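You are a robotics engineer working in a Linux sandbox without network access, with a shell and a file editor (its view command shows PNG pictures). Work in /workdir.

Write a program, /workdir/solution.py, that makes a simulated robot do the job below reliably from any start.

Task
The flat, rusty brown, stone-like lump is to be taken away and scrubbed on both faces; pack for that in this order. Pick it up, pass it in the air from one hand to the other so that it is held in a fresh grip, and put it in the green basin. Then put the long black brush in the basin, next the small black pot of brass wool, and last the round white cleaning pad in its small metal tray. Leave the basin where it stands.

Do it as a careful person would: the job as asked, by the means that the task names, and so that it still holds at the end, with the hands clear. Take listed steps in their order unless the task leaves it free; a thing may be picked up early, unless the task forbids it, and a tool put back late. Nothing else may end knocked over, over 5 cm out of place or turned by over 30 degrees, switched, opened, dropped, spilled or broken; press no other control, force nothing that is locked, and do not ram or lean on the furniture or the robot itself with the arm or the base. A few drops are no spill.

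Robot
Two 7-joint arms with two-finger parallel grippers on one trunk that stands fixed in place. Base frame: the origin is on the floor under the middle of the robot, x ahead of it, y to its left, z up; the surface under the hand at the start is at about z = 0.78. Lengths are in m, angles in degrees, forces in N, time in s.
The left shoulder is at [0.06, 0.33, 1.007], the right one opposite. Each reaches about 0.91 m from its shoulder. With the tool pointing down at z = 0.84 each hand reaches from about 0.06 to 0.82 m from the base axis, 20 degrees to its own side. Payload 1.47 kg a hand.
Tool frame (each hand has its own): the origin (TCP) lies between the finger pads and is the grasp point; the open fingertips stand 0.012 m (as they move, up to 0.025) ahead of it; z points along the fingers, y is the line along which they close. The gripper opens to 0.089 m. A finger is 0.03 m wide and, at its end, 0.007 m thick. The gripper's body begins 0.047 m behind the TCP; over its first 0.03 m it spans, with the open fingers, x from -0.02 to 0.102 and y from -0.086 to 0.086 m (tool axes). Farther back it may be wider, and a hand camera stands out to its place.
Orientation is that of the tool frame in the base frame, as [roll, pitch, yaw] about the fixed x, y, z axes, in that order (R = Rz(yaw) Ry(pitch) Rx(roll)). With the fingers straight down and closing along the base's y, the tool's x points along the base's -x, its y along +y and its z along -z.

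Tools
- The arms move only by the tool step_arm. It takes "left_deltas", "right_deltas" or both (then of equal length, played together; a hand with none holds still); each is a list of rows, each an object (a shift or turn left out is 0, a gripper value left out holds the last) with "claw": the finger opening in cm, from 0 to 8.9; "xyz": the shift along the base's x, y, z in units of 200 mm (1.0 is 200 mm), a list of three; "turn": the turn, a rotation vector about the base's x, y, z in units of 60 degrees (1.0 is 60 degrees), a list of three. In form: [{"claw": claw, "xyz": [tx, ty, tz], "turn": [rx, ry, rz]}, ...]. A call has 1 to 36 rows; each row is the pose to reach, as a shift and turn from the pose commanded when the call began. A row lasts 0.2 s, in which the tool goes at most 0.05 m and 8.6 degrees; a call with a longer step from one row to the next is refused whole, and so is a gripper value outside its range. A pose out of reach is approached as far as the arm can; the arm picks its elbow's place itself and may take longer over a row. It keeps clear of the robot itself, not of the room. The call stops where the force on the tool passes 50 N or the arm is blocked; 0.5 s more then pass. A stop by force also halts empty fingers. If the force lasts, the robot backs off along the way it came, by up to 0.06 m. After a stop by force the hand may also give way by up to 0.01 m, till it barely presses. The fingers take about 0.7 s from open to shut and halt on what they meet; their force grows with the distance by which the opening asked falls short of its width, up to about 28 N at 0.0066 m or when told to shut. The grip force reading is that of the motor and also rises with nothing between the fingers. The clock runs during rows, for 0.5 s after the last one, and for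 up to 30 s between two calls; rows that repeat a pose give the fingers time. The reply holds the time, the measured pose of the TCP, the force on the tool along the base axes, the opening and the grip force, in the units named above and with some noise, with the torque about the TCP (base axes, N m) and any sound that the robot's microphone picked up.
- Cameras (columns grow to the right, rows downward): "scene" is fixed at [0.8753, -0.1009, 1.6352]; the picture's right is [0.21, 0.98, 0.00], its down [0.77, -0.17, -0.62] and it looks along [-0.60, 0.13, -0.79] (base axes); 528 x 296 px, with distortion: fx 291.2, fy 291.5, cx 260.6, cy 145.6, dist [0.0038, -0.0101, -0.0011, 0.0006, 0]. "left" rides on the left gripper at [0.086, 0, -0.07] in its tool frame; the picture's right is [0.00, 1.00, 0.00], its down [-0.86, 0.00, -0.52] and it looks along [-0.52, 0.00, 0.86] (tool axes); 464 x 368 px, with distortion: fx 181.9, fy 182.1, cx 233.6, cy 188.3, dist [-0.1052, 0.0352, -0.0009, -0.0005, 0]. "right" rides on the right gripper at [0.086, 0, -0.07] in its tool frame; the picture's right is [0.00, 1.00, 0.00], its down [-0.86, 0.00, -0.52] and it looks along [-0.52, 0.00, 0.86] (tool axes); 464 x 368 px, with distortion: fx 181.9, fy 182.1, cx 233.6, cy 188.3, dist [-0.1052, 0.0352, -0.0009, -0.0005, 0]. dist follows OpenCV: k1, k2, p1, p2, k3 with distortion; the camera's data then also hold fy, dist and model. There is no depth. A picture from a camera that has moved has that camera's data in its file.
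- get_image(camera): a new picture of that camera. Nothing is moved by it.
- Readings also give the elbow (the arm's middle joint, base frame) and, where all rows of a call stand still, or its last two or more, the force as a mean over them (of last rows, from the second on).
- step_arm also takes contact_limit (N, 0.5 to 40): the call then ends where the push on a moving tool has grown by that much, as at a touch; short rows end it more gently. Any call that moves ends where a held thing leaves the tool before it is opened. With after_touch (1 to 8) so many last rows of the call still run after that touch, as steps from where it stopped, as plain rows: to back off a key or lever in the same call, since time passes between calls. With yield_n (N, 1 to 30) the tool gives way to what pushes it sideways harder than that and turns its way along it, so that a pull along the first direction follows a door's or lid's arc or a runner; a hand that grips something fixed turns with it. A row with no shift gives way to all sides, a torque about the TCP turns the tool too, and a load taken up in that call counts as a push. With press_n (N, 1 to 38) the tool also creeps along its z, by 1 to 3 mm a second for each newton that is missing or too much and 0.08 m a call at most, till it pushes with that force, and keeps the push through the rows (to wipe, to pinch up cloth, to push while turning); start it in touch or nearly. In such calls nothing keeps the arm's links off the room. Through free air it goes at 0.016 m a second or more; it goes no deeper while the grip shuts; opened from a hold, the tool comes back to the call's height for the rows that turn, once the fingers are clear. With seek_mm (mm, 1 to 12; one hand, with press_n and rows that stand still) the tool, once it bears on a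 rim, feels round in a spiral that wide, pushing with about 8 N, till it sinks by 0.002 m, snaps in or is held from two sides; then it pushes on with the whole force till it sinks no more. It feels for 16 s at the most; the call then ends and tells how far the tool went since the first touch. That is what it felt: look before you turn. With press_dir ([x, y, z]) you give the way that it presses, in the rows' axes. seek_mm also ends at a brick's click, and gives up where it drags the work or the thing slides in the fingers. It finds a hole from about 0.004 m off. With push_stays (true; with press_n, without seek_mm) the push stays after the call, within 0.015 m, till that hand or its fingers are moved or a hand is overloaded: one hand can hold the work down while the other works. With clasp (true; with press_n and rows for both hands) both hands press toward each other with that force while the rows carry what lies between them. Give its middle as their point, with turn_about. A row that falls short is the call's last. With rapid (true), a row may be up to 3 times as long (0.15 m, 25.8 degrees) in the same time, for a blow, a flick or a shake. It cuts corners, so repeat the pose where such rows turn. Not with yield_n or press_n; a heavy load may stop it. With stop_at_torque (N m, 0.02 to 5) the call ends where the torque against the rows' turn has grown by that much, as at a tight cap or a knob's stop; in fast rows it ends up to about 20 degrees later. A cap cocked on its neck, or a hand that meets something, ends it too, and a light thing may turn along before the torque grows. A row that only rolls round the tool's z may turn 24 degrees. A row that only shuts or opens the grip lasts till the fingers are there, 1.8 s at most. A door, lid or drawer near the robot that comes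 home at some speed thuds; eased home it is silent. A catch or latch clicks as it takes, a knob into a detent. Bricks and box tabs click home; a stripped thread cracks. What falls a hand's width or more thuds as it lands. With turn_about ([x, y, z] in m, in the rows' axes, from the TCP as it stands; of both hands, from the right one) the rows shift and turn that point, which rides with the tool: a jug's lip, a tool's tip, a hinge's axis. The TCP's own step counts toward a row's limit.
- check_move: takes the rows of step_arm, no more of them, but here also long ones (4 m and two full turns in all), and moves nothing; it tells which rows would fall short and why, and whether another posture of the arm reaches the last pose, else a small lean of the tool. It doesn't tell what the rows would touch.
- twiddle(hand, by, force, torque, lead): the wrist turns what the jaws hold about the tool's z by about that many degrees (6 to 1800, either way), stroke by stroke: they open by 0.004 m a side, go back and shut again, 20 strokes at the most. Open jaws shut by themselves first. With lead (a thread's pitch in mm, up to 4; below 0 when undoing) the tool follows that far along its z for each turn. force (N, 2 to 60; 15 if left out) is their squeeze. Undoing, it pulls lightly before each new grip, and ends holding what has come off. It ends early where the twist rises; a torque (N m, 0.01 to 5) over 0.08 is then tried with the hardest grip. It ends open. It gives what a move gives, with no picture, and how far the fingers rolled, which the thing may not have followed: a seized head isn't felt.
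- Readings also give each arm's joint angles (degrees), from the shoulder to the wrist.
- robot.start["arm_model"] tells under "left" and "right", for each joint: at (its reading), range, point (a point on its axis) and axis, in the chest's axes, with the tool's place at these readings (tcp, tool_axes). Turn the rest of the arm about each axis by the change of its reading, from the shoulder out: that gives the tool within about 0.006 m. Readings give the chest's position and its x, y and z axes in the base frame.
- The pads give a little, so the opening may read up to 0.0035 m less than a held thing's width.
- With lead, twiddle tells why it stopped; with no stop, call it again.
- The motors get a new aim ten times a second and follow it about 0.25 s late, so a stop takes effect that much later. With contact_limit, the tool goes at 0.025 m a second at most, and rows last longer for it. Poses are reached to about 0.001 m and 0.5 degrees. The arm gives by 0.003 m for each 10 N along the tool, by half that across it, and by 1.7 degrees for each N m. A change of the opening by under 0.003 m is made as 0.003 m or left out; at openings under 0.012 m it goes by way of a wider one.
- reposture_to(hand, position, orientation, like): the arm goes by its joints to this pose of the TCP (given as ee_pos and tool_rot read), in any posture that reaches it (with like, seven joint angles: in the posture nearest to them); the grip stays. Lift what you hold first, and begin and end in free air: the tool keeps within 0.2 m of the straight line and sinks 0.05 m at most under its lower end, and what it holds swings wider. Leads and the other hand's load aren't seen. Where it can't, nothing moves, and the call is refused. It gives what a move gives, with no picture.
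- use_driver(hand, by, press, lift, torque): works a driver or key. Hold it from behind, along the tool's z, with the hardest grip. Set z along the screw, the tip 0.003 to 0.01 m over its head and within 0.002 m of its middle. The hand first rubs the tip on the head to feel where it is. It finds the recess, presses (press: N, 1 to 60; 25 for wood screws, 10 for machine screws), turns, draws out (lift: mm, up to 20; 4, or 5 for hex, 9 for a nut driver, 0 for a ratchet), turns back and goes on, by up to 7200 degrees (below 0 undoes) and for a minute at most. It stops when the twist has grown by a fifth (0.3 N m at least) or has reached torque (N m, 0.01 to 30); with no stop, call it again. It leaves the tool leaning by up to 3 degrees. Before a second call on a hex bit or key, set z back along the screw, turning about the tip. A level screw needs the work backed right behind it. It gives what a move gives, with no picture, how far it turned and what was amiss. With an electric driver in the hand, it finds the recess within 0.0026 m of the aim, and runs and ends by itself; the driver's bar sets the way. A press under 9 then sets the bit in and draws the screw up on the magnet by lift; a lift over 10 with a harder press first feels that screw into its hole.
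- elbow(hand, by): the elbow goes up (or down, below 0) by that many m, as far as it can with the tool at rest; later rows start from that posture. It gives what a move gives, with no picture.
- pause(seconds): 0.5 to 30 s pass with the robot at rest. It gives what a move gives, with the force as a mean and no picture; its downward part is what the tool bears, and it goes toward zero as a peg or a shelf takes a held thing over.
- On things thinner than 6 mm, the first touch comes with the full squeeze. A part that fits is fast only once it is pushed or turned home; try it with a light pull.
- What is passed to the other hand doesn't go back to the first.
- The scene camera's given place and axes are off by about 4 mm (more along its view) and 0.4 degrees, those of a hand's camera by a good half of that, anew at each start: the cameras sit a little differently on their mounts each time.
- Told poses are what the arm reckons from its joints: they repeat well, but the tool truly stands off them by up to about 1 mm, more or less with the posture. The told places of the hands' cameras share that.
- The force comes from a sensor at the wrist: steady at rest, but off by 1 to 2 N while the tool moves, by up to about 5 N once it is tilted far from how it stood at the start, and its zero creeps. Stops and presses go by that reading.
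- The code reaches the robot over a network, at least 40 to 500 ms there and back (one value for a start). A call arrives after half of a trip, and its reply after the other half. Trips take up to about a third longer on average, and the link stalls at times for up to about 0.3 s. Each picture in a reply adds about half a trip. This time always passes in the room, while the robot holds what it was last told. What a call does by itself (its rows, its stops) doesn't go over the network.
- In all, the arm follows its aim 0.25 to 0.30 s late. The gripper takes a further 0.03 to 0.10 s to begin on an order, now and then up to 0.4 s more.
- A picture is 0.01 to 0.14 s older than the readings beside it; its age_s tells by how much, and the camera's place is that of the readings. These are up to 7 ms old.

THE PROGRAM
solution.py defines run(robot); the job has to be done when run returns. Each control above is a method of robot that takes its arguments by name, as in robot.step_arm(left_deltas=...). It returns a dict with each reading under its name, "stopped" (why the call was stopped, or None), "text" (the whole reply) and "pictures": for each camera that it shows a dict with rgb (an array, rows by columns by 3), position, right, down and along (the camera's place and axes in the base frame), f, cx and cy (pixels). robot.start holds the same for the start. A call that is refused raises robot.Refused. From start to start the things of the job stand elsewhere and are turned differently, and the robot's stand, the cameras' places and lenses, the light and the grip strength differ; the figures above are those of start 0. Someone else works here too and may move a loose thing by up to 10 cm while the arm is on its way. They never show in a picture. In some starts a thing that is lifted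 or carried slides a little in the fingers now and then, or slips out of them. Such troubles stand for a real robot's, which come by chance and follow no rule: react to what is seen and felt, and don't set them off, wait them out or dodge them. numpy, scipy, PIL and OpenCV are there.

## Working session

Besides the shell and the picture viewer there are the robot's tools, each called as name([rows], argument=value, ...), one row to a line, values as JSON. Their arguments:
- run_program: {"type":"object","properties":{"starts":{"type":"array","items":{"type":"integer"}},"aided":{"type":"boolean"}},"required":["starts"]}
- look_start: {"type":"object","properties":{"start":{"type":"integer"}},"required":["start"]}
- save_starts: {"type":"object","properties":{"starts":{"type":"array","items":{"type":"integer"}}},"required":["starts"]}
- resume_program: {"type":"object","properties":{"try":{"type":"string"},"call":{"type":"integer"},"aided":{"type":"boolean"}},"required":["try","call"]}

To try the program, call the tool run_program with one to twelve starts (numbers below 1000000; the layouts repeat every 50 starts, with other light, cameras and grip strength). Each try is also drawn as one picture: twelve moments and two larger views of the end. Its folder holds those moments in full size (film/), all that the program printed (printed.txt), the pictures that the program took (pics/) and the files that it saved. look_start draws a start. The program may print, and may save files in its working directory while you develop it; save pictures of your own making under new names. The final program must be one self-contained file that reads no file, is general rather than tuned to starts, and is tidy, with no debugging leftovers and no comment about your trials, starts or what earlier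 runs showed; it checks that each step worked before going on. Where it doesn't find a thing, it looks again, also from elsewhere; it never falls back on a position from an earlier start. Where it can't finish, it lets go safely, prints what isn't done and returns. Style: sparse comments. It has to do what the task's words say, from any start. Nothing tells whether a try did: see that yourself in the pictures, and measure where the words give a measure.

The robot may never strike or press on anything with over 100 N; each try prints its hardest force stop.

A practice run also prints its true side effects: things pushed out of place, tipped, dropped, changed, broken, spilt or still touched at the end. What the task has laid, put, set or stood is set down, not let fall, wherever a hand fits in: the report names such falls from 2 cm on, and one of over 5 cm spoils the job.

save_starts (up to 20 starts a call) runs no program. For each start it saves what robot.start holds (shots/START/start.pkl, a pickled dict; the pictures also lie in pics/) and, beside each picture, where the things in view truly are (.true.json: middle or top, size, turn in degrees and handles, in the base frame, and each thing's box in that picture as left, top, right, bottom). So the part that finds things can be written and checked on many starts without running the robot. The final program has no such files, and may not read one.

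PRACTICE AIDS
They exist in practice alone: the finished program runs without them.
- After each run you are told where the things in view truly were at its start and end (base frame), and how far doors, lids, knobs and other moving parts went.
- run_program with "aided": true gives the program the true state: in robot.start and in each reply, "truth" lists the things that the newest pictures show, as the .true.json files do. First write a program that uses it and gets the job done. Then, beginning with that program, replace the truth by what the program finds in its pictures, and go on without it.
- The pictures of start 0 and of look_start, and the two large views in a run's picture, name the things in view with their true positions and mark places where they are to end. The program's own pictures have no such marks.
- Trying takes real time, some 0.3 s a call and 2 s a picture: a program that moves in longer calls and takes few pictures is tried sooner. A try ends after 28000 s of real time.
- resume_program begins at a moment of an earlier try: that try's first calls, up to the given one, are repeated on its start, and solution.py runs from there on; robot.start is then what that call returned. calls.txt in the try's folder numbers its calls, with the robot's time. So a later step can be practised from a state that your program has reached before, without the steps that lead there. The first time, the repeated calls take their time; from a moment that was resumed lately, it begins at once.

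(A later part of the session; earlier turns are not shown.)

```bash
cd /workdir; ls runs/044_start1041/film; python - <<'E'
from PIL import Image
import glob
fs=['runs/044_start1041/pics/004_scene.png','runs/044_start1041/pics/046_scene.png','runs/044_start1041/pics/081_scene.png']
ims=[Image.open(f).convert('RGB') for f in fs]
hs=[Image.open('runs/044_start1041/pics/'+f).convert('RGB') for f in ['032_right.png','033_left.png','057_left.png']]
W=Image.new('RGB',(1500,900))
for i,im in enumerate(ims):
    W.paste(im.crop((160,40,410,290)).resize((500,500),Image.LANCZOS),(i*500,0))
for i,im in enumerate(hs):
    W.paste(im,(i*500,510))
W.save('view/b.png')
E
sed -n 1,400p dev/p4_job.py
```

```text
00_0s.png
01_22s.png
02_52s.png
03_79s.png
04_106s.png
05_146s.png
06_177s.png
07_222s.png
08_264s.png
09_314s.png
10_374s.png
11_433s.png


# ---------------------------------------------------------------- the job

@dataclass
class Grip:
    hand: Hand
    find: Find
    hold: Hold
    lean: float
    pose: np.ndarray
    out: np.ndarray
    aside: np.ndarray = None

    @property
    def entry(self):
        """Where the last stretch of the way down begins."""
        return shifted(self.pose, self.out + ENTRY)

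    @property
    def hover(self):
        return self.hand.within_reach(raised(backed(shifted(self.pose, self.out), 0.1), SAFE_HEIGHT))

    def likeness(self, other):
        """1 where the fingertips come down on the same spots, 2 where hand and lean are the same as well."""
        turn = abs(wrap(2 * (self.hold.yaw - other.hold.yaw))) / 2
        same_spots = np.linalg.norm(self.hold.xy - other.hold.xy) < 0.01 and turn < 25
        return same_spots * (1 + (self.hand is other.hand and abs(self.lean - other.lean) < 10))


@dataclass
class Place:
    xy: np.ndarray
    pose: np.ndarray
    room: float


class Job:
    VIEWPOINTS = [0.66, 0.06], [0.42, -0.2], [0.8, 0.15], [0.5, 0.1], [0.65, -0.22], [0.35, 0.3]
    LEANS = 0, -8, 8, -15, 15, -20, -25, *range(20, 61, 5)

    def __init__(self, robot):
        self.robot, self.reading = robot, robot.start
        self.left, self.right = Hand(self, "left"), Hand(self, "right")
        self.scene_tint, self.scene_offset = View(robot.start["pictures"]["scene"]).tint, np.zeros(3)
        self.basin = self.basin_in_scene = None
        self.contents = np.zeros(self.floor([0, 0]).xy.shape[:2], bool)
        self.passed = False
        self.missed = []
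        self.to_do = [Lump(), Brush(), Pot(), Pad()]

    def work(self):
        self.right.unfold()
        self.left.unfold()
        self.locate_basin()
        while self.to_do:
            self.pack(self.to_do[0])
            self.to_do.pop(0)
        self.left.park()
        self.right.park()

    def pack(self, thing):
        self.missed, last_seen, before = [], None, self.contents
        for _ in range(8):
            hand = last_seen is not None and self.pick(thing, self.sightings_near(thing, last_seen))
            if not hand and thing.fell_at is not None and self.passed:
                self.study_basin(self.use(self.left))
                if self.basin_gained(thing, before):
                    return
            hand = hand or self.pick(thing, self.sightings(thing))
            if not hand:
                raise Failure(f"the {thing.name} could not be " + ("picked up" if self.missed else "found in reach"))
            try:
                last_seen = self.deliver(hand)
                if level_at(last_seen, self.basin) == FLOOR:
                    if self.basin_gained(thing, before):
                        return
                    thing.fell_at = last_seen
            except Dropped as slip:
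                print(f"{slip}; fetching it again")
                last_seen = thing.fell_at = slip.where
                for hand in (self.right, self.left):
                    hand.rise()
                    hand.open_to(OPEN)
        raise Failure(f"the {thing.name} would not stay in the hand")

    def deliver(self, hand):
        """Takes the load as far as this grip allows, and returns where it was left."""
        load = hand.load
        if not load.thing.bears(load.lean):
            return self.slide_clear(hand)
        if load.aside is not None:
            hand.move(shifted(hand.pose, load.aside + 0.0015 * UP), touch=load.thing.touch)
        hand.rise()
        if isinstance(load.thing, Lump) and hand is self.right:
            return self.put_in_basin(self.left) if self.pass_over(load.thing) else self.put_back(hand)
        if abs(load.lean) > 30 or abs(load.lean) > 15 and self.plan_in_basin(hand).room < 0.003:
            return self.bring_nearer(hand)
        return self.put_in_basin(hand)

    def give_up(self):
        """Sets down what is still held and takes the hands away."""
        for hand in (self.left, self.right):
            try:
                if hand.load:
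                    self.put_back(hand)
                else:
                    hand.open_to(hand.width + RELEASE)
                hand.park()
            except (Failure, self.robot.Refused) as failure:
                print(f"While clearing up, {failure}.")

    def use(self, hand):
        (self.right if hand is self.left else self.left).park()
        return hand

    # -- looking

    def floor(self, basin):
        return Grid(basin, 0.13, 0.002)

    def scene(self):
        picture = self.robot.get_image(camera="scene")["pictures"]["scene"]
        return View(picture, self.scene_offset, self.scene_tint, basin=self.basin)

    def survey(self, xy, hand=None):
        """A view from high up, with the camera looking down on this place."""
        hand = self.use(hand or (self.left if xy[1] > -0.05 else self.right))
        yaw = hand.facing(np.asarray(xy))
        pose = make_pose([*xy, TABLE + 0.34], yaw, 22 * heading(yaw))
        hand.travel(shifted(pose, -axes_of(pose) @ CAMERA))
        if not hand.load:
            hand.open_to(OPEN)
        return hand.beyond_load(hand.look_down())

    def locate_basin(self):
        for xy in (None, [0.4, 0.12], [0.45, -0.15]):
            find = find_basin(self.survey(xy) if xy else self.scene(), np.array([0.45, 0.0]), 0.35)
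            if find.score > 0.3:
                self.basin = self.basin_in_scene = find.xy
                self.study_basin(self.use(self.left))
                if not xy and np.linalg.norm(self.basin - find.xy) < 0.045:
                    self.scene_offset[:2] = self.basin - find.xy
                    self.basin_in_scene = self.basin
                return
        raise Failure("the green basin is not in sight")

    def follow_basin(self):
        """Whether the scene camera shows that the basin has been moved; if so, its new place is taken."""
        find = find_basin(self.scene(), self.basin, 0.2)
        moved = find.score > 0.3 and np.linalg.norm(find.xy - [self.basin, self.basin_in_scene], axis=1).min() > 0.015
        if moved:
            self.basin = self.basin_in_scene = find.xy
        return moved

    def study_basin(self, hand, yaw=None):
        """Looks into the basin from above, for its place and for what lies in it."""
        yaw = hand.facing(self.basin) if yaw is None else yaw
        lean = hand.load.lean * heading(yaw) if hand.load else (0, 0)
        height = max(TABLE + 0.24, hand.safe_height())
        for _ in range(3):
            hand.travel(make_pose([*(self.basin - 0.02 * heading(yaw)), height], yaw, lean))
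            view, former = hand.look_down(), self.basin
            if hand.load:
                hand.load.thing.review(hand.load, view, hand.pose)
            view = hand.beyond_load(view)
            find = find_basin(view, former, 0.13)
            if find.score > 0.3:
                self.basin = find.xy
            else:
                self.follow_basin()
            if np.linalg.norm(self.basin - former) < 0.03:
                floor = self.floor(self.basin)
                taken, seen = mapped(view, floor, not_basin(view))
                self.contents = np.where(seen, taken, self.contents) & (floor.radii(0.13) < 0.115)
                return
        raise Failure("the green basin could not be made out")

    def basin_gained(self, thing, before):
        """Whether enough of the basin's floor has come to be covered for the thing to lie there."""
        added = self.contents & ~ndimage.binary_dilation(before, iterations=2)
        return added.sum() * self.floor(self.basin).cell ** 2 > 0.3 * thing.area

    def sightings_near(self, thing, xy):
        """Likely places round this one, seen from above it and then from beyond the basin's rim."""
        for viewpoint in (xy, self.basin + 0.29 * heading(bearing(xy - self.basin))):
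            view = self.survey(viewpoint)
            for least, half in ((thing.sure, 0.2), (0.3, 0.12)):
                yield from ((find, view) for find in thing.search(view, xy, half, least))

    def sightings(self, thing):
        """Places where the thing may be, likeliest first, from one viewpoint after the other."""
        viewpoints = (None, *self.VIEWPOINTS) if thing.plain_from_afar else (*self.VIEWPOINTS, None)
        for least in (thing.sure, 0.3):
            for xy in viewpoints:
                view = self.survey(xy) if xy else self.scene()
                yield from ((find, view) for find in thing.search(view, np.array([0.58, -0.05]), 0.45, least))

    def recognise(self, thing, view, near, half, least):
        finds = thing.search(view, near, half, least)
        return max(finds, key=lambda find: find.score - 2 * np.linalg.norm(find.xy - near), default=None)

    # -- picking

    def hands_for(self, thing):
        if not isinstance(thing, Lump):
            return [(self.left, 0.0), (self.right, 0.25)]
        return [(self.left, 0.0), (self.right, 4.0)] if self.passed else [(self.right, 0.0)]

    def grip_at(self, thing, hand, find, hold, lean):
        """The grip with the fingertips low beside the thing, leaning about the line along which they close."""
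        facing = hand.facing(find.xy)
        pose = make_pose([0, 0, 0], facing + wrap(hold.yaw - facing), lean * heading(hold.yaw))
        tip = tip_reach(thing.width)
        anchor = placed(np.array([-0.015 * np.clip(lean / 45, -1, 1), 0, tip]), pose)
        lowest = placed(box([-0.015, 0.015], [0], [tip]), pose)[:, 2].min()
        height = level_at(find.xy, self.basin) + thing.tip_height(find)
        pose = shifted(pose, [*(hold.xy - anchor[:2]), height - lowest])
        return Grip(hand, find, hold, lean, pose, hand.way_out(pose, thing.opening))

    def plan_grip(self, thing, find, view, present=None):
        """The grip that is within reach, keeps clear of the basin and leaves the fingers most room."""
        level = level_at(find.xy, self.basin)
        grid = Grid(find.xy, 0.16, 0.002)
        body, roughly = thing.body(find, level), thing.body(find, level, 0.004)
        taken, seen = clutter(view.without([roughly]), grid)
        ground, wired = Ground(grid, taken & seen), Ground(grid, wires(view, grid, roughly))
        shape, tips = gripper_points(thing.opening), np.vstack([tip_points(thing.opening), tip_points(thing.width)])
        options = []
        for hand, hand_cost in self.hands_for(thing):
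            for hold in thing.holds(find):
                twist = abs(wrap(hold.yaw - hand.facing(find.xy)))
                cost = hand_cost + hold.cost + twist / 900 + 2 * ramp(twist, 95, 165)
                if present:
                    cost += 0.15 * ramp(abs(wrap(hold.yaw - present.hold.yaw)), 0, 20)
                    cost += 0.5 * (hand is not present.hand)
                for lean in self.LEANS:
                    lean_cost = 0.4 * (lean != 0) + abs(lean) / 30 + 1.5 * (not thing.bears(lean))
                    options.append((cost + lean_cost, hand, hold, lean))
        best, least = None, 4.0 if level == FLOOR and self.passed else 12.0
        for cost, *choice in sorted(options, key=lambda option: option[0]):
            if cost >= least:
                break
            grip = self.grip_at(thing, choice[0], find, *choice[1:])
            if not grip.hand.reaches(grip.pose):
                continue
            points = placed(shape, grip.pose)
            cost += 1.5 * ramp(ground.clearance(points), 0.008, -0.012)
            way_in = points + np.multiply.outer(np.linspace(0, 1, 4), grip.out + ENTRY)[:, None]
            cost += 12 * ramp(basin_gap(way_in, self.basin, level == FLOOR).min(), 0.005, -0.015)
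            cost += 20 * np.linalg.norm(grip.out) + 200 * abs(grip.out @ axes_of(grip.pose)[:, 1])
            cost += 3 * ramp(np.linalg.norm(points[:, :2] - grip.hand.shoulder[:2], axis=1).min(), 0.11, 0.07)
            cost += 2 * ramp(wired.clearance(placed(tips, grip.pose)), 0.002, 0) if present else 0
            cost += sum((0, 0.7, 0.9)[grip.likeness(miss)] for miss in self.missed)
            if cost < least:
                best, least = grip, cost
        if best and level == TABLE and wired.clearance(body) < 0.005:
            best.aside = self.plan_escape(best, thing, ground, wired)
        return best

    def plan_escape(self, grip, thing, ground, wired):
        """The shift that draws a thing out from under a wire before it is lifted."""
        body, tips = thing.body(grip.find, TABLE), placed(tip_points(thing.width), grip.pose)

        def wish(shift):
            on_the_way = wired.clearance(tips + np.outer(np.linspace(0.1, 1, 10), shift)[:, None]).min()
            return 3 * ramp(wired.clearance(body + shift), 0.012, -0.002) + ramp(on_the_way, 0.002, -0.002)

        return self.plan_slide(grip.hand, grip.pose, body, thing.width, ground, (0.01, 0.02, 0.03), wish)

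    def plan_slide(self, hand, pose, body, width, ground, lengths, wish):
        """The shift along the bench that best fits the wish and keeps the hand and its load clear of the rest."""
        shape = np.vstack([body, placed(gripper_points(min(OPEN, width + RELEASE)), pose)])

        def cost(shift):
            points = shape + np.multiply.outer([0.5, 1.0], shift)[:, None]
            return (4 * ramp(ground.clearance(points).min(), 0.01, -0.03) + wish(shift) + 8 * np.linalg.norm(shift)
                    + 10 * ramp(basin_gap(points, self.basin, False).min(), 0.01, -0.02)
                    + 10 * (not hand.reaches(shifted(pose, shift))))

        return min(at_height(np.vstack([circle(length) for length in lengths]), 0), key=cost)

    def pick(self, thing, sightings):
        """Tries one sighting after the other; returns the hand that has the thing."""
        for find, view in sightings:
            grip = self.look_closely(thing, self.plan_grip(thing, find, view))
            while grip:
                if self.close_on(thing, grip):
                    return grip.hand
                self.missed.append(grip)
                if len(self.missed) > 15:
                    raise Failure(f"the {thing.name} could not be picked up")
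                grip = self.look_closely(thing, grip)
                if not grip:
                    return self.pick(thing, chain(self.sightings_near(thing, self.missed[-1].find.xy), sightings))
        return None

    def look_closely(self, thing, grip):
        """Hovers over a grip, and plans it anew until the picture from there bears it out."""
        for _ in range(4):
            if not grip:
                break
            hand, former = self.use(grip.hand), grip.find
            hand.travel(grip.hover)
            view = hand.look_down()
            find = self.recognise(thing, view, former.xy, 0.14, thing.sure)
            grip = find and self.plan_grip(thing, find, view, grip)
            if grip and grip.hand is hand and np.linalg.norm(find.xy - former.xy) < 0.03:
                break
        return grip

    def close_on(self, thing, grip):
        hand = self.use(grip.hand)
        hand.rise()
        hand.open_to(thing.opening)
        hand.go(grip.hover)
        if not hand.move(grip.entry, touch=5):
            return False
        find = self.recognise(thing, hand.look_down(), grip.find.xy, 0.04, 0.3)
        hold = find and min((h for h in thing.holds(find) if h.cost == grip.hold.cost), key=grip.hold.distance,
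                            default=None)
        if not hold or grip.hold.distance(hold) > 0.009:
            return False
        pose = self.grip_at(thing, hand, find, hold, grip.lean).pose
        pose[5] = grip.pose[5] + wrap(pose[5] - grip.pose[5])
        hand.go(shifted(pose, 0.75 * (grip.out + ENTRY)))
        hand.move(pose, touch=4)
        if hand.pose[2] < pose[2] + 0.003:
            down = hand.pose
            if hold.nudge is not None:
                hand.move(shifted(down, [*hold.nudge, 0]))
            if thing.fits(hand.squeeze()):
                level = level_at(find.xy, self.basin)
                body = in_tool(thing.body(find, level), down)
                hand.load = Load(thing, hand.width, body, find, level, down, grip.aside)
                return True
        hand.open_to(thing.opening)
        return False

    # -- passing the lump

    def taking_pose(self, lump, centre, axes, giver):
        """The pose with a finger on either face of the lump, from the side away from the giver's camera."""
        normal = axes[:, 2] * np.sign(-axes[:, 2] @ axes_of(giver)[:, 2])
        across = axes_of(giver)[:, 0]
        along = across - (across @ normal) * normal
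        along /= np.linalg.norm(along)
        point = centre + (0.008 - tip_reach(lump.height)) * along
        return pose_of(point, np.column_stack([np.cross(normal, along), normal, along]))

    def lift_over_rim(self, goal):
        """How far the lump has to go up for the hand that takes it to come in clear of the basin's rim."""
        points = np.vstack([placed(gripper_points(0.046), backed(goal, way)) for way in np.linspace(0, 0.14, 8)])
        over = np.linalg.norm(points[:, :2] - self.basin, axis=1) < RIM_RADIUS + 0.01
        room = points[over, 2].min(initial=np.inf) - RIM_TOP
        return UP * (0.025 - room if room < 0.008 else 0)

    def pass_over(self, lump):
        """The right hand offers the lump by its edges, and the left takes it by its faces."""
        giver, taker = self.right, self.left
        load = giver.load
        centre, axes = lump.frame(load.find, load.level)
        centre, axes = in_tool(centre, load.pose), axes_of(load.pose).T @ axes
        meeting = np.maximum(self.basin + [-0.02, -0.32], [0.3, -0.28])
        giver.travel(make_pose([*meeting, TABLE + 0.17], PASSING, (load.lean - 15) * heading(PASSING)))
        frame = self.take_over(lump, (placed(centre, giver.pose), axes_of(giver.pose) @ axes))
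        if not frame:
            taker.park()
            return False
        body = in_tool(lump.corners(*frame), taker.pose)
        spare = self.laying_pose(body, meeting + 0.03 * heading(PASSING), TABLE)
        taker.load = Load(lump, taker.width, body, load.find, TABLE, spare, by_faces=True)
        giver.open_to(OPEN)
        giver.go(backed(giver.pose, 0.06))
        taker.check_load()
        self.passed = True
        giver.park()
        return True

    def take_over(self, lump, frame):
        """Closes the left hand on the lump. Returns how the lump sits, or None if it hangs too crookedly."""
        giver, taker = self.right, self.left
        goal = self.taking_pose(lump, *frame, giver.pose)
        taker.open_to(0.046)
        taker.travel(make_pose(backed(goal, 0.16)[:3] + 0.04 * UP, goal[5]))
        taker.go(backed(goal, 0.16))
        for _ in range(4):
            taker.go(backed(goal, 0.075))
            giver.check_load()
            views = [giver.look(), taker.look(finger_hulls(giver.pose, giver.width, 0.001))]
            *frame, agreement = lump.fit_held(views, *frame, axes_of(giver.pose))
            goal = self.taking_pose(lump, *frame, giver.pose)
            toward_fingertips = axes_of(goal)[:, 2] @ axes_of(giver.pose)[:, 2]
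            if agreement < 0.7 or toward_fingertips > 0.2 or axes_of(goal)[2, 2] > 0.3:
                break
            lift = self.lift_over_rim(goal)
            if lift.any():
                giver.go(shifted(giver.pose, lift))
                frame[0], goal = frame[0] + lift, shifted(goal, lift)
                continue
```

View /workdir/view/b.png

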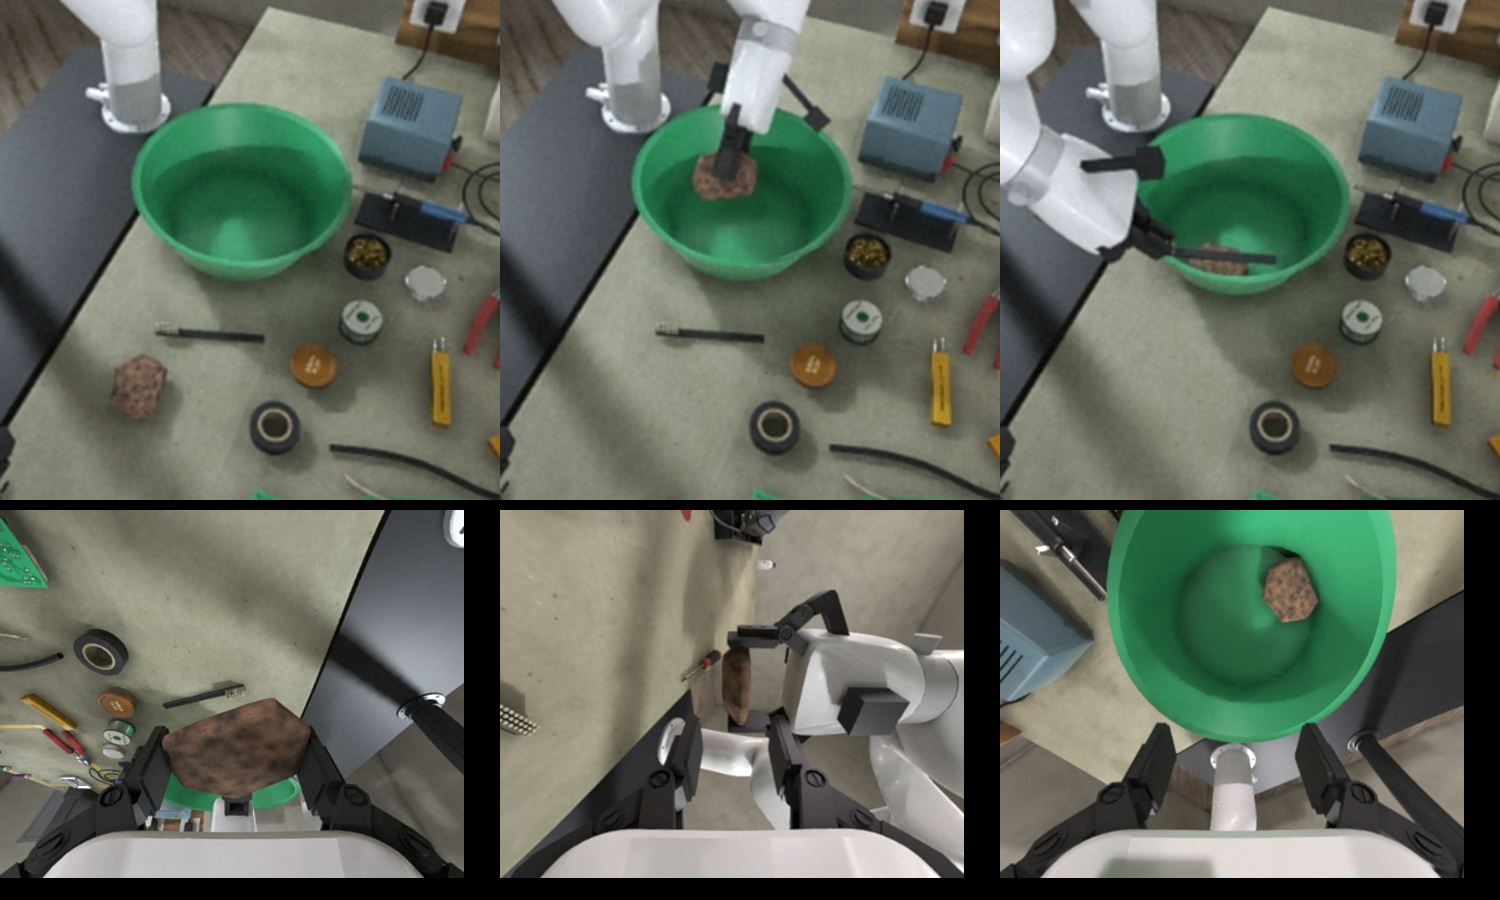

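```bash
cd /workdir; sed -n 400,700p dev/p4_job.py
```

```text
                continue
            taker.go(backed(goal, 0.07))
            giver.check_load()
            if taker.move(goal, touch=3) and 0.02 < taker.squeeze() < 0.029:
                return frame
            taker.open_to(0.046)
        giver.check_load()
        taker.go(backed(taker.pose, 0.06))
        return None

    def laying_pose(self, body, xy, level):
        """The pose that rests the low edge of the lump, held by its faces, so that it comes to lie at xy."""
        pose = make_pose([0, 0, 0], PASSING + 90, 48 * heading(PASSING))
        points = placed(body, pose)
        foot = points[points[:, 2].argmin()]
        middle, way = points.mean(axis=0) - foot, heading(PASSING)
        aside = middle[:2] - (middle[:2] @ way) * way
        return shifted(pose, at_height(xy + 0.85 * np.hypot(middle[:2] @ way, middle[2]) * way - aside, level) - foot)

    # -- putting down

    def plan_place(self, hand, ground, places, wish, margin):
        """The place and pose that best fit the wish and leave the load and the hand this margin all round."""
        load, level = hand.load, level_at(places.mean(axis=0), self.basin)
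        inner = (load.body + load.body.mean(axis=0)) / 2
        shape = np.vstack([load.body, inner, gripper_points(min(OPEN, load.width + RELEASE))])
        facing = hand.facing(places.mean(axis=0))
        best, least = None, np.inf
        for yaw in facing + np.arange(-150, 151, 10):
            turn = yaw - load.pose[5]
            pose = make_pose([0, 0, 0], yaw, spin(turn) @ load.pose[3:5])
            body, tips = placed(load.body, pose), placed(finger_points(load.width), pose)
            shift = at_height(places - body[:, :2].mean(axis=0), level - min(body[:, 2].min(), tips[:, 2].min()))
            points = placed(shape, pose) + shift[:, None]
            gap = basin_gap(points, self.basin, level == FLOOR).min(axis=-1)
            room = np.minimum(ground.clearance(points), gap)
            cost = 12 * ramp(room, margin, -0.03) + 12 * ramp(gap, 0, -0.03) + wish(load.find.angle + turn)
            cost += 2 * ramp(abs(yaw - facing), 100, 165)
            wrist = shift - WRIST * axes_of(pose)[:, 2] - hand.shoulder
            cost += 3 * ramp(np.linalg.norm(wrist[:, :2], axis=1), 0.22, 0.1)
            for k in np.argsort(cost):
                if cost[k] >= least:
                    break
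                if hand.reaches(shifted(pose, shift[k])):
                    best, least = Place(places[k], shifted(pose, shift[k]), room[k]), cost[k]
        if not best:
            raise Failure(f"there is no place for the {load.thing.name} within reach")
        return best

    def plan_in_basin(self, hand):
        """The spots keep room for what is still to come, so the last thing may go anywhere."""
        thing = hand.load.thing
        if hand.load.by_faces:
            return Place(self.basin + thing.spot, self.laying_pose(hand.load.body, self.basin + thing.spot, FLOOR), 1)
        places = Grid([0, 0], 0.076, 0.004).xy.reshape(-1, 2)
        places = self.basin + places[np.linalg.norm(places, axis=1) < 0.077]
        cost = np.linalg.norm(places - self.basin - thing.spot, axis=1) / (0.04 if self.to_do[1:] else 0.2)

        def wish(angle):
            return cost if thing.spot_angle is None else cost + abs(wrap(2 * (angle - thing.spot_angle))) / 60

        return self.plan_place(hand, BasinFloor(self.floor(self.basin), self.contents), places, wish, 0.009)

    def set_down(self, hand, pose, leeway):
        """Lowers the load till it touches and lets go, unless it touches higher up than the leeway allows."""
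        touch = 5 if hand.load.by_faces else hand.load.thing.touch
        way = hand.load.way_down(pose)
        hand.travel(raised(way[0], hand.safe_height()))
        way = [shifted(way[0], 0.045 * UP), *way[:-1], shifted(pose, -0.012 * UP)]
        touched = not all(hand.move(stage, touch if stage is way[-1] else 5) for stage in way)
        if touched and hand.pose[2] < pose[2] + leeway:
            hand.let_go()
        hand.rise()
        return hand.load is None

    def put_in_basin(self, hand):
        """Carries the load low and straight to its place; looks into the basin again if it finds no rest there."""
        for leeway in (0.018, 0.025, 0.04, 0.04):
            place = self.plan_in_basin(hand)
            hand.travel(raised(place.pose, hand.safe_height()))
            if not self.follow_basin() and self.set_down(hand, place.pose, leeway):
                self.study_basin(hand)
                return place.xy
            if not hand.load.by_faces:
                self.study_basin(hand, place.pose[5])
        raise Failure(f"the {hand.load.thing.name} could not be set down in the basin")

    def put_back(self, hand):
        load = hand.load
        if not self.set_down(hand, shifted(load.pose, hand.way_out(load.pose, OPEN)), 0.12):
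            raise Failure(f"the {load.thing.name} could not be put back")
        return load.find.xy

    def bring_nearer(self, hand):
        """Lays a thing that only a steeply leaning hand could reach on a free part of the bench."""
        for k, middle in enumerate(([0.42, -0.22], [0.42, -0.22], [0.62, -0.05])):
            grid = Grid(middle, 0.32, 0.002)
            taken, seen = clutter(self.survey(middle, hand) if k else self.scene(), grid)
            places = Grid(middle, 0.14, 0.01).xy.reshape(-1, 2)
            place = self.plan_place(hand, Ground(grid, taken | ~seen), places,
                                    lambda _: 5 * np.linalg.norm(places - middle, axis=1), 0.02)
            if place.room > 0.003 and self.set_down(hand, place.pose, 0.012):
                return place.xy
        raise Failure(f"there is no free place to take the {hand.load.thing.name} in a better grip")

    def slide_clear(self, hand):
        """Draws the lump, which a steeply leaning hand can't carry, along the bench away from the basin."""
        load, start = hand.load, hand.pose
        grid = Grid(load.find.xy, 0.25, 0.002)
        taken, seen = clutter(self.scene().without([placed(load.body * 1.2, start), *arm_hulls(start)]), grid)
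        shift = self.plan_slide(hand, start, placed(load.body, start), load.width, Ground(grid, taken & seen),
                                (0.05, 0.075, 0.1),
                                lambda by: 3 * ramp(np.linalg.norm(load.find.xy + by[:2] - self.basin), 0.27, 0.18))
        hand.move(shifted(start, shift), touch=20)
        where = load.find.xy + hand.pose[:2] - start[:2]
        hand.let_go()
        hand.rise()
        return where


def run(robot):
    job = Job(robot)
    try:
        job.work()
        print("All four things are in the basin.")
    except (Failure, robot.Refused) as failure:
        print(f"Stopped: {failure}. Left undone: {', '.join(thing.name for thing in job.to_do) or 'nothing'}.")
        job.give_up()
```

```bash
cd /workdir; cat dev/p3_motion.py; cat dev/build.py; cat dev/wrap.py; cat dev/seg.sh dev/ev.sh
```

```text
# ---------------------------------------------------------------- moving

class Failure(Exception):
    """A step that could not be done."""


class Dropped(Failure):
    """The held thing has left the fingers."""

    def __init__(self, message, where):
        super().__init__(message)
        self.where = where


@dataclass
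class Load:
    """What a hand holds: its body in the tool frame, where it lay, and a pose that would set it down again."""
    thing: Thing
    width: float
    body: np.ndarray
    find: Find
    level: float
    pose: np.ndarray
    aside: np.ndarray = None
    by_faces: bool = False
    swing: float = 0.0

    @property
    def lean(self):
        return round(self.pose[3:5] @ heading(self.pose[5]))

    def way_down(self, pose):
        """Poses that lead to this one, round the far end of the load if that has swung down."""
        way = heading(pose[5])
        length = ((placed(self.body, pose) - pose[:3])[:, :2] @ way).max()
        arc = [heading(swing) for swing in np.arange(self.swing, 10, -15)]
        return [shifted(pose, [*(length * (1 - c) * way), length * s + 0.004]) for c, s in arc] + [pose]


def eased(count):
    """Shares of the way for rows that start and stop softly, none longer than 1 / count."""
    rows = np.arange(1, int(np.ceil(count)) + 4)
    steps = np.minimum(np.minimum(rows / 2, (rows[::-1] - 0.5) / 2.5), 1)
    return np.r_[np.cumsum(steps) / steps.sum(), 1]


class Hand:
    FOLDED, STRETCHED = 0.13, 0.635

    def __init__(self, job, side):
        self.job, self.side = job, side
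        self.outward = 1 if side == "left" else -1
        self.shoulder = np.array([0.06, 0.33 * self.outward, 1.007])
        self.yaw = 0.0
        self.load = None
        first = View(job.reading["pictures"][side], hidden=own_hand(self.pose, self.width))
        self.tint = first.tint
        self.mount = Mount()
        self.mount.learn(first, self.pose, self.width)

    @property
    def pose(self):
        reading = self.job.reading
        axes = Rotation.from_euler("xyz", reading[self.side + "_tool_rot"], degrees=True).as_matrix()
        return pose_of(reading[self.side + "_ee_pos"], axes, self.yaw)

    @property
    def width(self):
        return self.job.reading[self.side + "_gripper_width"]

    def facing(self, xy):
        return bearing(xy[:2] - self.shoulder[:2])

    def stretch(self, pose):
        """Distance from the shoulder to the wrist joint."""
        along = axes_of(pose)[:, 2]
        arm = pose[:3] - WRIST * along - self.shoulder
        return np.hypot(np.linalg.norm(arm - (arm @ along) * along) - 0.076, arm @ along)

    def reaches(self, pose):
        return self.FOLDED <= self.stretch(pose) <= self.STRETCHED

    def within_reach(self, pose):
        outward = np.r_[heading(self.facing(pose)), 0] * (0.005 if self.stretch(pose) < self.FOLDED else -0.005)
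        nearby = (shifted(pose, k * outward) for k in range(60))
        return next((option for option in nearby if self.reaches(option)), pose)

    def rows(self, poses):
        start = self.pose
        turns = Rotation.from_matrix([axes_of(pose) @ axes_of(start).T for pose in poses]).as_rotvec(degrees=True)
        return [{"xyz": ((pose[:3] - start[:3]) / 0.2).tolist(), "turn": (turn / 60).tolist()}
                for pose, turn in zip(poses, turns)]

    def step(self, rows, **options):
        self.job.reading = self.job.robot.step_arm(**{self.side + "_deltas": rows}, **options)
        return self.job.reading["stopped"]

    def glide(self, goal, touch):
        change = goal - self.pose
        way = np.linalg.norm(change[:3])
        stride, swing = (0.025, 5.0) if self.load else (0.04, 6.0)
        if touch:
            stride, swing = 0.003 if way < 0.06 else 0.005, 2.0
        count = max(way / stride, (np.hypot(change[3], change[4]) + abs(change[5])) / swing)
        parts = max(1, int(np.ceil(count / 28)))
        for left in range(parts, 0, -1):
            start = self.pose
            poses = start + np.outer(eased(count / parts), (goal - start) / left)
            stopped = self.step(self.rows(poses), **({"contact_limit": touch} if touch else {}))
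            self.yaw = start[5] + (poses[-1][5] - start[5]) / (2 if stopped else 1)
            self.check_load()
            if stopped:
                return stopped
        return None

    def move(self, goal, touch=None):
        """Goes straight to a pose. Returns whether it got there without meeting anything."""
        for elbow in (0.05, -0.05, -0.05, 0.1, 0.05):
            stopped = self.glide(goal, touch) or ""
            if "near the robot" in stopped:
                with suppress(self.job.robot.Refused):
                    self.job.reading = self.job.robot.elbow(hand=self.side, by=elbow)
            elif "left the tool" not in stopped:
                return not stopped
        return False

    def go(self, goal):
        """A move through free air."""
        if not self.move(goal) or np.linalg.norm(self.pose[:3] - goal[:3]) > 0.02:
            raise Failure(f"the {self.side} hand could not get to {np.round(goal[:3], 2).tolist()}")

    def safe_height(self):
        return SAFE_HEIGHT + (self.load.thing.headroom if self.load else 0)

    def way_out(self, pose, opening):
        shape = gripper_points(opening)
        return way_out(np.vstack([shape, self.load.body]) if self.load else shape, pose, self.job.basin)

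    def rise(self):
        """Goes up clear of the things around, then on to above the basin's rim."""
        start = self.pose
        if start[2] < RIM_TOP:
            out = self.way_out(start, self.width)
            if out.any() or start[2] < TABLE + 0.05 and not self.reaches(raised(start, self.safe_height())):
                self.go(shifted(start, out + ENTRY))
        if self.pose[2] < self.safe_height() - 0.005:
            self.go(self.within_reach(raised(self.pose, self.safe_height())))

    def travel(self, goal):
        self.rise()
        self.go(self.within_reach(goal))

    def check_load(self):
        if self.load and self.width < 0.4 * self.load.width:
            name, self.load = self.load.thing.name, None
            raise Dropped(f"the {name} slipped from the {self.side} hand", self.pose[:2])

    def open_to(self, opening):
        self.load = None
        if abs(self.width - opening) > 0.0015:
            self.step([{"claw": round(100 * min(opening, OPEN), 2)}])

    def squeeze(self):
        self.step([{"claw": 0}])
        self.step([{}])
        return self.width

    def let_go(self):
        if self.load.by_faces:
            self.slip_out()
            self.go(backed(self.pose, 0.03))
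        else:
            self.open_to(self.width + RELEASE)

    def slip_out(self):
        """Opens the leaning jaws while the lower fingertip glides back along the floor from under the load."""
        start, axes = self.pose, axes_of(self.pose)
        lower = -np.sign(axes[2, 1])
        openings = np.linspace(self.width, 0.08, 18)
        tips = np.array([axes @ [0, lower * opening / 2, tip_reach(opening)] for opening in openings])
        back = np.r_[-0.06 * heading(bearing(start[3:5])), 0]
        path = np.outer(np.linspace(0, 1, len(openings)) ** 1.3, back) - (tips - tips[0])
        rows = self.rows([shifted(start, shift) for shift in path])
        self.load = None
        self.step([{**row, "claw": round(100 * opening, 2)} for row, opening in zip(rows[1:], openings[1:])])

    def look(self, hidden=(), basin=None):
        picture = self.job.robot.get_image(camera=self.side)["pictures"][self.side]
        if not self.load:
            self.mount.learn(View(picture, tint=self.tint), self.pose, self.width)
        hidden = [*own_hand(self.pose, self.width), *hidden]
        return View(picture, axes_of(self.pose) @ self.mount.offset(), self.tint, hidden, basin)

    def look_down(self):
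        return self.look(basin=self.job.basin)

    def beyond_load(self, view):
        return view.without([placed(self.load.body * 1.25, self.pose)] if self.load else [])

    def park(self):
        point = np.array([0.32, 0.47 * self.outward, 1.1])
        if np.linalg.norm(self.pose[:3] - point) > 0.02:
            self.travel(make_pose(point, self.facing(point)))

    def unfold(self):
        """Takes a posture with the elbow up and every joint near the middle of its range."""
        for point in ([0.32, 0.47, 1.1], [0.4, 0.28, 1.1], [0.45, 0.4, 1.15]):
            point = np.array(point) * [1, self.outward, 1]
            yaw = self.facing(point)
            try:
                self.job.reading = self.job.robot.reposture_to(
                    hand=self.side, position=point.tolist(), orientation=[180.0, 0.0, float(yaw)],
                    like=[float(-self.outward * yaw), -30.0, 0.0, 125.0, 0.0, 85.0, 0.0])
            except self.job.robot.Refused:
                continue
            self.yaw = yaw
            return
        raise Failure(f"the {self.side} arm could not take its working posture")
import sys
s=''.join(open(f'/workdir/dev/{p}.py').read() for p in ('p1_core','p2_vision','p3_motion','p4_job'))
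open('/workdir/dev/prog.py','w').write(s)
if 'final' not in sys.argv: s+=open('/workdir/dev/wrap.py').read()+f'_USE_TRUTH = {sys.argv[1:]}\n'
open('/workdir/solution.py','w').write(s)


# ================= development wrapper =================
import sys as _sys, pickle as _pickle, traceback as _tb, time as _time
_run = run
_WAS = {}; _REC = []; _TRUTH = {}; _LAST = {}
_NAMES = {'Lump': 'rusty scrap iron lump', 'Brush': 'flux brush', 'Pot': 'brass wool tip cleaner', 'Pad': 'alcohol pad'}
def _r(x, n=3): return np.round(np.asarray(x, float), n).tolist()
class _Proxy:
    def __init__(s, robot): s.r = robot; s.start = robot.start; s.Refused = robot.Refused; s.n = 0; s.t = 0
    def __getattr__(s, name):
        def call(**k):
            s.n += 1
            r = getattr(s.r, name)(**k)
            s.t = r.get('time', s.t)
            _LAST['now'] = {t['name']: t for t in r.get('truth', []) if 'centre' in t}
            for n, t in _LAST['now'].items():
                old = _WAS.get(n); _WAS[n] = t; job = _LAST.get('job')
                held = job and job.to_do and n == _NAMES[type(job.to_do[0]).__name__] and (job.left.load or job.right.load)
                d = old and np.linalg.norm(np.array(t['centre']) - old['centre'])
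                if old and d > 0.006 and n != 'insulation offcut' and not held and not _WAS.get(('held', n)): print(f'  MOVED call {s.n} {n} {old["centre"]} -> {t["centre"]} d {d:.3f} yaw {old.get("yaw")} -> {t.get("yaw")} tilt {t.get("tilt")}')
                _WAS['held', n] = bool(held)
            job = _LAST.get('job')
            if job and job.to_do:
                t = _LAST['now'].get(_NAMES[type(job.to_do[0]).__name__])
                for h in (job.left, job.right):
                    if not h.load: _WAS.pop(h.side, None)
                    elif t and h.side + '_ee_pos' in r:
                        ax = Rotation.from_euler('xyz', r[h.side+'_tool_rot'], degrees=True).as_matrix()
                        now = (np.array(t['centre']) - r[h.side+'_ee_pos']) @ ax * 1000
                        old = _WAS.get(h.side); _WAS[h.side] = now, t['tilt'], s.t
                        if old and np.linalg.norm(now - old[0]) > 2.2 and not k.get('contact_limit') and 'claw' not in str(k):
                            print(f'  SLID call {s.n} t {old[2]:.0f}-{s.t:.0f} {h.side} {job.to_do[0].name} {_r(old[0],0)} -> {_r(now,0)} tilt {old[1]} -> {t["tilt"]} z {t["centre"][2]} w {r[h.side+"_gripper_width"]} {(r.get("stopped") or "")[:90]}')
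            if name == 'get_image':
                _LAST['pic'] = r['pictures'][k['camera']]; _LAST['cam'] = k['camera']
                _LAST['truth'] = {t['name']: t for t in r.get('truth', []) if 'centre' in t}
                _TRUTH.update(_LAST['truth'])
            return r
        return call
def _wrap(cls, name, after=None, before=None):
    f = getattr(cls, name)
    def g(*a, **k):
        if before: before(*a, **k)
        r = f(*a, **k)
        if after: after(r, *a, **k)
        return r
    setattr(cls, name, g)
def _caller(skip=()):
    return [f.name for f in _tb.extract_stack() if f.name not in ('g', '_caller', '_seen', '<lambda>', 'look', 'scene', 'look_down')][-1]
def _seen(view, obj, *a, **k):
    view.id = len(_REC); view.truth = _LAST['truth']; job = _LAST['job']
    _REC.append(dict(view=dict(view.__dict__, rgb=view.rgb.astype('u1'), clear=view.clear.astype('u1')), cam=_LAST['cam'], by=_caller(), thing=type(job.to_do[0]).__name__ if job.to_do else None,
                     known=dict(_TRUTH), left=job.left.pose, right=job.right.pose, widths=(job.left.width, job.right.width), basin=job.basin, call=job.robot.n))
    print(f'  pic {view.id} {_LAST["cam"]} {_REC[-1]["by"]} call {job.robot.n}')
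def _moved(r, h, goal, touch=None):
    R = h.job.reading; e = h.pose - goal; x = ''
    t = h.job.to_do and _LAST.get('now', {}).get(_NAMES[type(h.job.to_do[0]).__name__])
    if t and np.linalg.norm(t['centre']-h.pose[:3]) < 0.1: x = f"IN {_r(in_tool(np.array(t['centre']), h.pose)*1000,0)} tilt {t['tilt']} yaw {wrap(t['yaw']-h.pose[5]):.0f}"
    print(f'  [{h.job.robot.n} {R["time"]:.0f}s] {h.side[0]} {_r(goal[:3])} {_r(goal[3:],0)} {"T" if touch else ""} err {_r(e[:3]*1000,1)} {np.abs(e[3:]).max():.1f} w {h.width} q {_r(R[h.side+"_joint angles"],0)} F {R[h.side+"_contact_force"]} {x} {(r or "")[:(170 if "blocked" in (r or "") else 70)]}')
def _found(r, thing, view, near, half, least):
    t = view.truth.get(_NAMES[type(thing).__name__])
    for f in r[:3]:
        print(f'  find {thing.name} pic {view.id} score {f.score:.2f} {_r(f.xy)} ang {f.angle:.0f} roll {f.roll}', t and f'ERR {_r((f.xy-t["centre"][:2])*1000,1)} yaw {wrap(f.angle-t["yaw"]):.1f} tilt {t["tilt"]}')
    if not r: print(f'  find {thing.name} pic {view.id} none', t and t['centre'])
def _true_find(thing, view, near, half):
    t = view.truth.get(_NAMES[type(thing).__name__])
    if not t or np.abs(np.array(t['centre'][:2]) - near).max() > half: return []
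    return [Find(1.0, np.array(t['centre'][:2]), t['yaw'] if isinstance(thing, Brush) else 0.0)]
def run(robot):
    out = _sys.stdout; _sys.stdout = open('log.txt', 'w'); t0 = _time.process_time()
    for cls in (Lump, Brush, Pot, Pad):
        if cls.__name__ in _USE_TRUTH: cls.find = _true_find
    _wrap(Thing, 'search', _found)
    _wrap(Job, '__init__', lambda r, job, robot: (_LAST.update(job=job), print('offsets', _r(job.left.mount.offset()*1000,1), _r(job.right.mount.offset()*1000,1), 'tints', _r(job.left.tint), _r(job.right.tint), _r(job.scene_tint))))
    _wrap(Hand, 'look', _seen); _wrap(Job, 'scene', _seen); _wrap(Hand, 'glide', _moved)
    _wrap(Hand, 'squeeze', lambda r, h: print('  squeeze', h.side, h.width, h.job.reading[h.side+'_gripper_force'], h.job.reading[h.side+'_contact_force']))
    _wrap(Hand, 'unfold', lambda r, h: print('  unfold', h.side, _r(h.pose), h.job.reading[h.side+'_joint angles']))
    _wrap(Job, 'plan_grip', lambda r, *a: print('  grip', r and (r.hand.side, _r(r.pose[:3]), _r(r.pose[3:],0), r.aside is not None and ('ASIDE', _r(r.aside)))))
    _wrap(Job, 'plan_place', lambda r, job, *a: print('  place', _r(r.pose[:3]), _r(r.pose[3:],0), 'rel', _r(r.xy-job.basin), 'room', _r(r.room)))
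    _wrap(Job, 'basin_gained', lambda r, job, th, before: print('  gained', r, round((job.contents & ~ndimage.binary_dilation(before, iterations=2)).sum()*0.04, 1)))
    _wrap(Job, 'follow_basin', lambda r, job: print('  follow', r))
    _wrap(Job, 'study_basin', lambda r, job, *a: print('  basin', _r(job.basin), 'basin' in _TRUTH and _r((job.basin-_TRUTH['basin']['centre'][:2])*1000,1), 'taken cm2', job.contents.sum()*0.04))
    _wrap(Hand, 'slip_out', lambda r, h: _moved(h.job.reading['stopped'], h, h.pose))
    def held(r, lump, views, centre, axes, tool):
        t = views[-1].truth.get(_NAMES['Lump'])
        print('  held: shift', _r((r[0]-centre)@tool*1000,1), 'turn', _r(Rotation.from_matrix(r[1]@axes.T).as_rotvec(degrees=True)@tool,1), 'agree %.2f' % r[2], t and ('ERR', _r((r[0]-t['centre'])@tool*1000,1), t['tilt'], round(np.degrees(np.arccos(r[1][2,2])))))
    _wrap(Lump, 'fit_held', held)
    def reviewed(r, b, load, view, pose):
        t = view.truth.get(_NAMES['Brush'])
        print('  review: swing', load.swing, 'middle', _r(load.body.mean(axis=0)*1000,0), t and ('TRUE', _r(in_tool(np.array(t['centre']), pose)*1000,0), t['tilt']))
    _wrap(Brush, 'review', reviewed)
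    for name in ('pack', 'pick', 'close_on', 'pass_over', 'put_in_basin', 'bring_nearer', 'slide_clear', 'put_back', 'give_up'):
        _wrap(Job, name, before=lambda job, *a, name=name: print(name.upper(), job.to_do and job.to_do[0].name))
    try: _run(_Proxy(robot))
    except Exception: _tb.print_exc(file=_sys.stdout)
    finally:
        _pickle.dump(_REC, open('rec.pkl', 'wb')); print('cpu %.0f s' % (_time.process_time()-t0), 'pics', len(_REC), 'calls', _LAST['job'].robot.n)
        _sys.stdout.close(); _sys.stdout = out
        L = open('log.txt').read().splitlines()
        print('\n'.join(l[:200] for l in L[1:] if l[0] != ' ' and not l.split()[0].isupper())[-600:])
#!/bin/bash
# seg.sh RUN FROMCALL TOCALL
awk -v a=$2 -v b=$3 '{ if (match($0,/^  \[[0-9]+ /)) c=substr($0,4,RLENGTH-4)+0; if (c>=a && c<=b) print }' /workdir/runs/$1/log.txt | sed -E 's/ q \[[^]]*\]//; s/\.0([],])/\1/g; s/ err \[[^]]*\] [0-9.]+//' | cut -c1-${4:-190}
#!/bin/bash
for d in /workdir/runs/$1_start*; do echo "== $(basename $d) $(tail -1 $d/log.txt)"; grep -E "MOVED|SLID|slipped|Stopped|Error|^(BRING|SLIDE|PUT_BACK|GIVE)" $d/log.txt | cut -c1-210; done
```

```bash
cd /workdir; cat > solution.py <<'E'
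import numpy as np
def run(robot):
    print(robot.start.get("text", "")[:900])
    for cam in ("scene", "left"):
        r = robot.get_image(camera=cam)
        for t in r.get("truth", []):
            if t["name"] in ("basin", "rusty scrap iron lump") or "basin" in t["name"]:
                print(cam, {k: v for k, v in t.items() if k in ("name", "centre", "yaw", "tilt", "size")})
E
```

```text
(no output)
```

resume_program(try="044_start1041", call=38, aided=true)

```text
start 1041: the program ran to its end; ended at 103 s after 2 calls; force stops 0; side effects: none; picture: runs/045_start1041/film.png
truly, at the start (base frame, m): rusty scrap iron lump middle [0.323, -0.183, 0.792], turned 115.0 degrees; basin top [0.34, 0.13, 0.784], turned 90.0 degrees; flux brush middle [0.376, -0.073, 0.789], turned -162.0 degrees; brass wool tip cleaner middle [0.54, 0.13, 0.795], turned 90.0 degrees; alcohol pad middle [0.629, 0.123, 0.787], turned 83.0 degrees; basin middle [0.34, 0.13, 0.833], turned 90.0 degrees; soldering iron middle [0.573, 0.23, 0.825], turned -180.0 degrees; soldering station middle [0.544, 0.38, 0.83], turned 90.0 degrees; insulating tape middle [0.5, -0.165, 0.789], turned 90.0 degrees; lid middle [0.52, -0.07, 0.798], turned 90.0 degrees; rosin tin middle [0.52, -0.07, 0.79], turned 90.0 degrees; soldering iron stand middle [0.58, 0.23, 0.807], turned 90.0 degrees
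truly, at the end (base frame, m): rusty scrap iron lump middle [0.348, 0.012, 0.796], turned 16.0 degrees; basin top [0.344, 0.09, 0.784], turned 85.0 degrees; flux brush middle [0.376, -0.073, 0.789], turned -162.0 degrees; brass wool tip cleaner middle [0.54, 0.13, 0.795], turned 90.0 degrees; alcohol pad middle [0.629, 0.123, 0.787], turned 83.0 degrees; basin middle [0.344, 0.09, 0.833], turned 85.0 degrees; solder reel middle [0.566, 0.028, 0.794], turned 70.0 degrees; lid middle [0.52, -0.07, 0.798], turned 90.0 degrees; rosin tin middle [0.52, -0.07, 0.79], turned 90.0 degrees; soldering iron stand middle [0.58, 0.23, 0.807], turned 90.0 degrees; insulating tape middle [0.5, -0.165, 0.789], turned 90.0 degrees; soldering iron middle [0.573, 0.23, 0.825], turned -180.0 degrees; cross screwdriver middle [0.23, -0.45, 0.795], turned 90.0 degrees; capacitor discharger middle [0.677, -0.019, 0.787], turned 102.0 degrees; soldering station middle [0.544, 0.38, 0.83], turned 90.0 degrees; soldering station switch middle [0.611, 0.344, 0.814], turned to -12.0 degrees (shut -12.0, open 12.0)
truly, parts that move: temperature dial turns from 0 (shut) to 270 (open) degrees: 0 at the start, 0 to 0 on the way, 0 at the end; soldering station switch turns from -12 (shut) to 12 (open) degrees: -12 at the start, -12 to -12 on the way, -12 at the end
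time: 101.4
left_ee_pos: [0.3405, 0.0778, 0.8354]
left_tool_rot: [132.1, 0.1, -0.2]
left_contact_force: [0.4, -0.2, -0.3]
left_torque: [-0.03, 0.04, -0.09]
left_gripper_width: 0.0245
left_gripper_force: 0.0
left_joint angles: [4.3, -6.8, 20.5, 157.0, 86.0, 44.8, -49.0]
left_elbow: [0.073, 0.311, 1.304]
right_ee_pos: [0.3195, -0.4701, 1.1008]
right_tool_rot: [179.8, 0.2, -28.4]
right_contact_force: [0.2, -0.1, 0.2]
right_torque: [0.02, 0.03, 0.0]
right_gripper_width: 0.0887
right_gripper_force: 0.1
right_joint angles: [-22.1, -35.0, -4.1, 126.0, -2.6, 89.1, 3.0]
right_elbow: [-0.0571, -0.2871, 1.277]
left joints allow a turn about the tool's z of: [120.0, -220.0]
chest position: [-0.0, -0.0, 1.007]
chest axes: [[1.0, 0.0, 0.0], [0.0, 1.0, 0.0], [0.0, 0.0, 1.0]]
stopped in row 14 (left hand): the force on the tool changed by as much as was asked; the commanded pose now lies on the row's li
scene {'name': 'rusty scrap iron lump', 'centre': [0.348, 0.012, 0.796], 'size': [0.09, 0.074, 0.024], 'yaw': 16.0, 'tilt': 0}
scene {'name': 'basin', 'size': [0.164, 0.164], 'yaw': 85.0}
scene {'name': 'basin', 'centre': [0.344, 0.09, 0.833], 'size': [0.316, 0.308, 0.107], 'yaw': 85.0, 'tilt': 0}
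left {'name': 'rusty scrap iron lump', 'centre': [0.348, 0.012, 0.796], 'size': [0.09, 0.074, 0.024], 'yaw': 16.0, 'tilt': 0}
left {'name': 'basin', 'size': [0.164, 0.164], 'yaw': 85.0}
left {'name': 'basin', 'centre': [0.344, 0.09, 0.833], 'size': [0.316, 0.308, 0.107], 'yaw': 85.0, 'tilt': 0}
```

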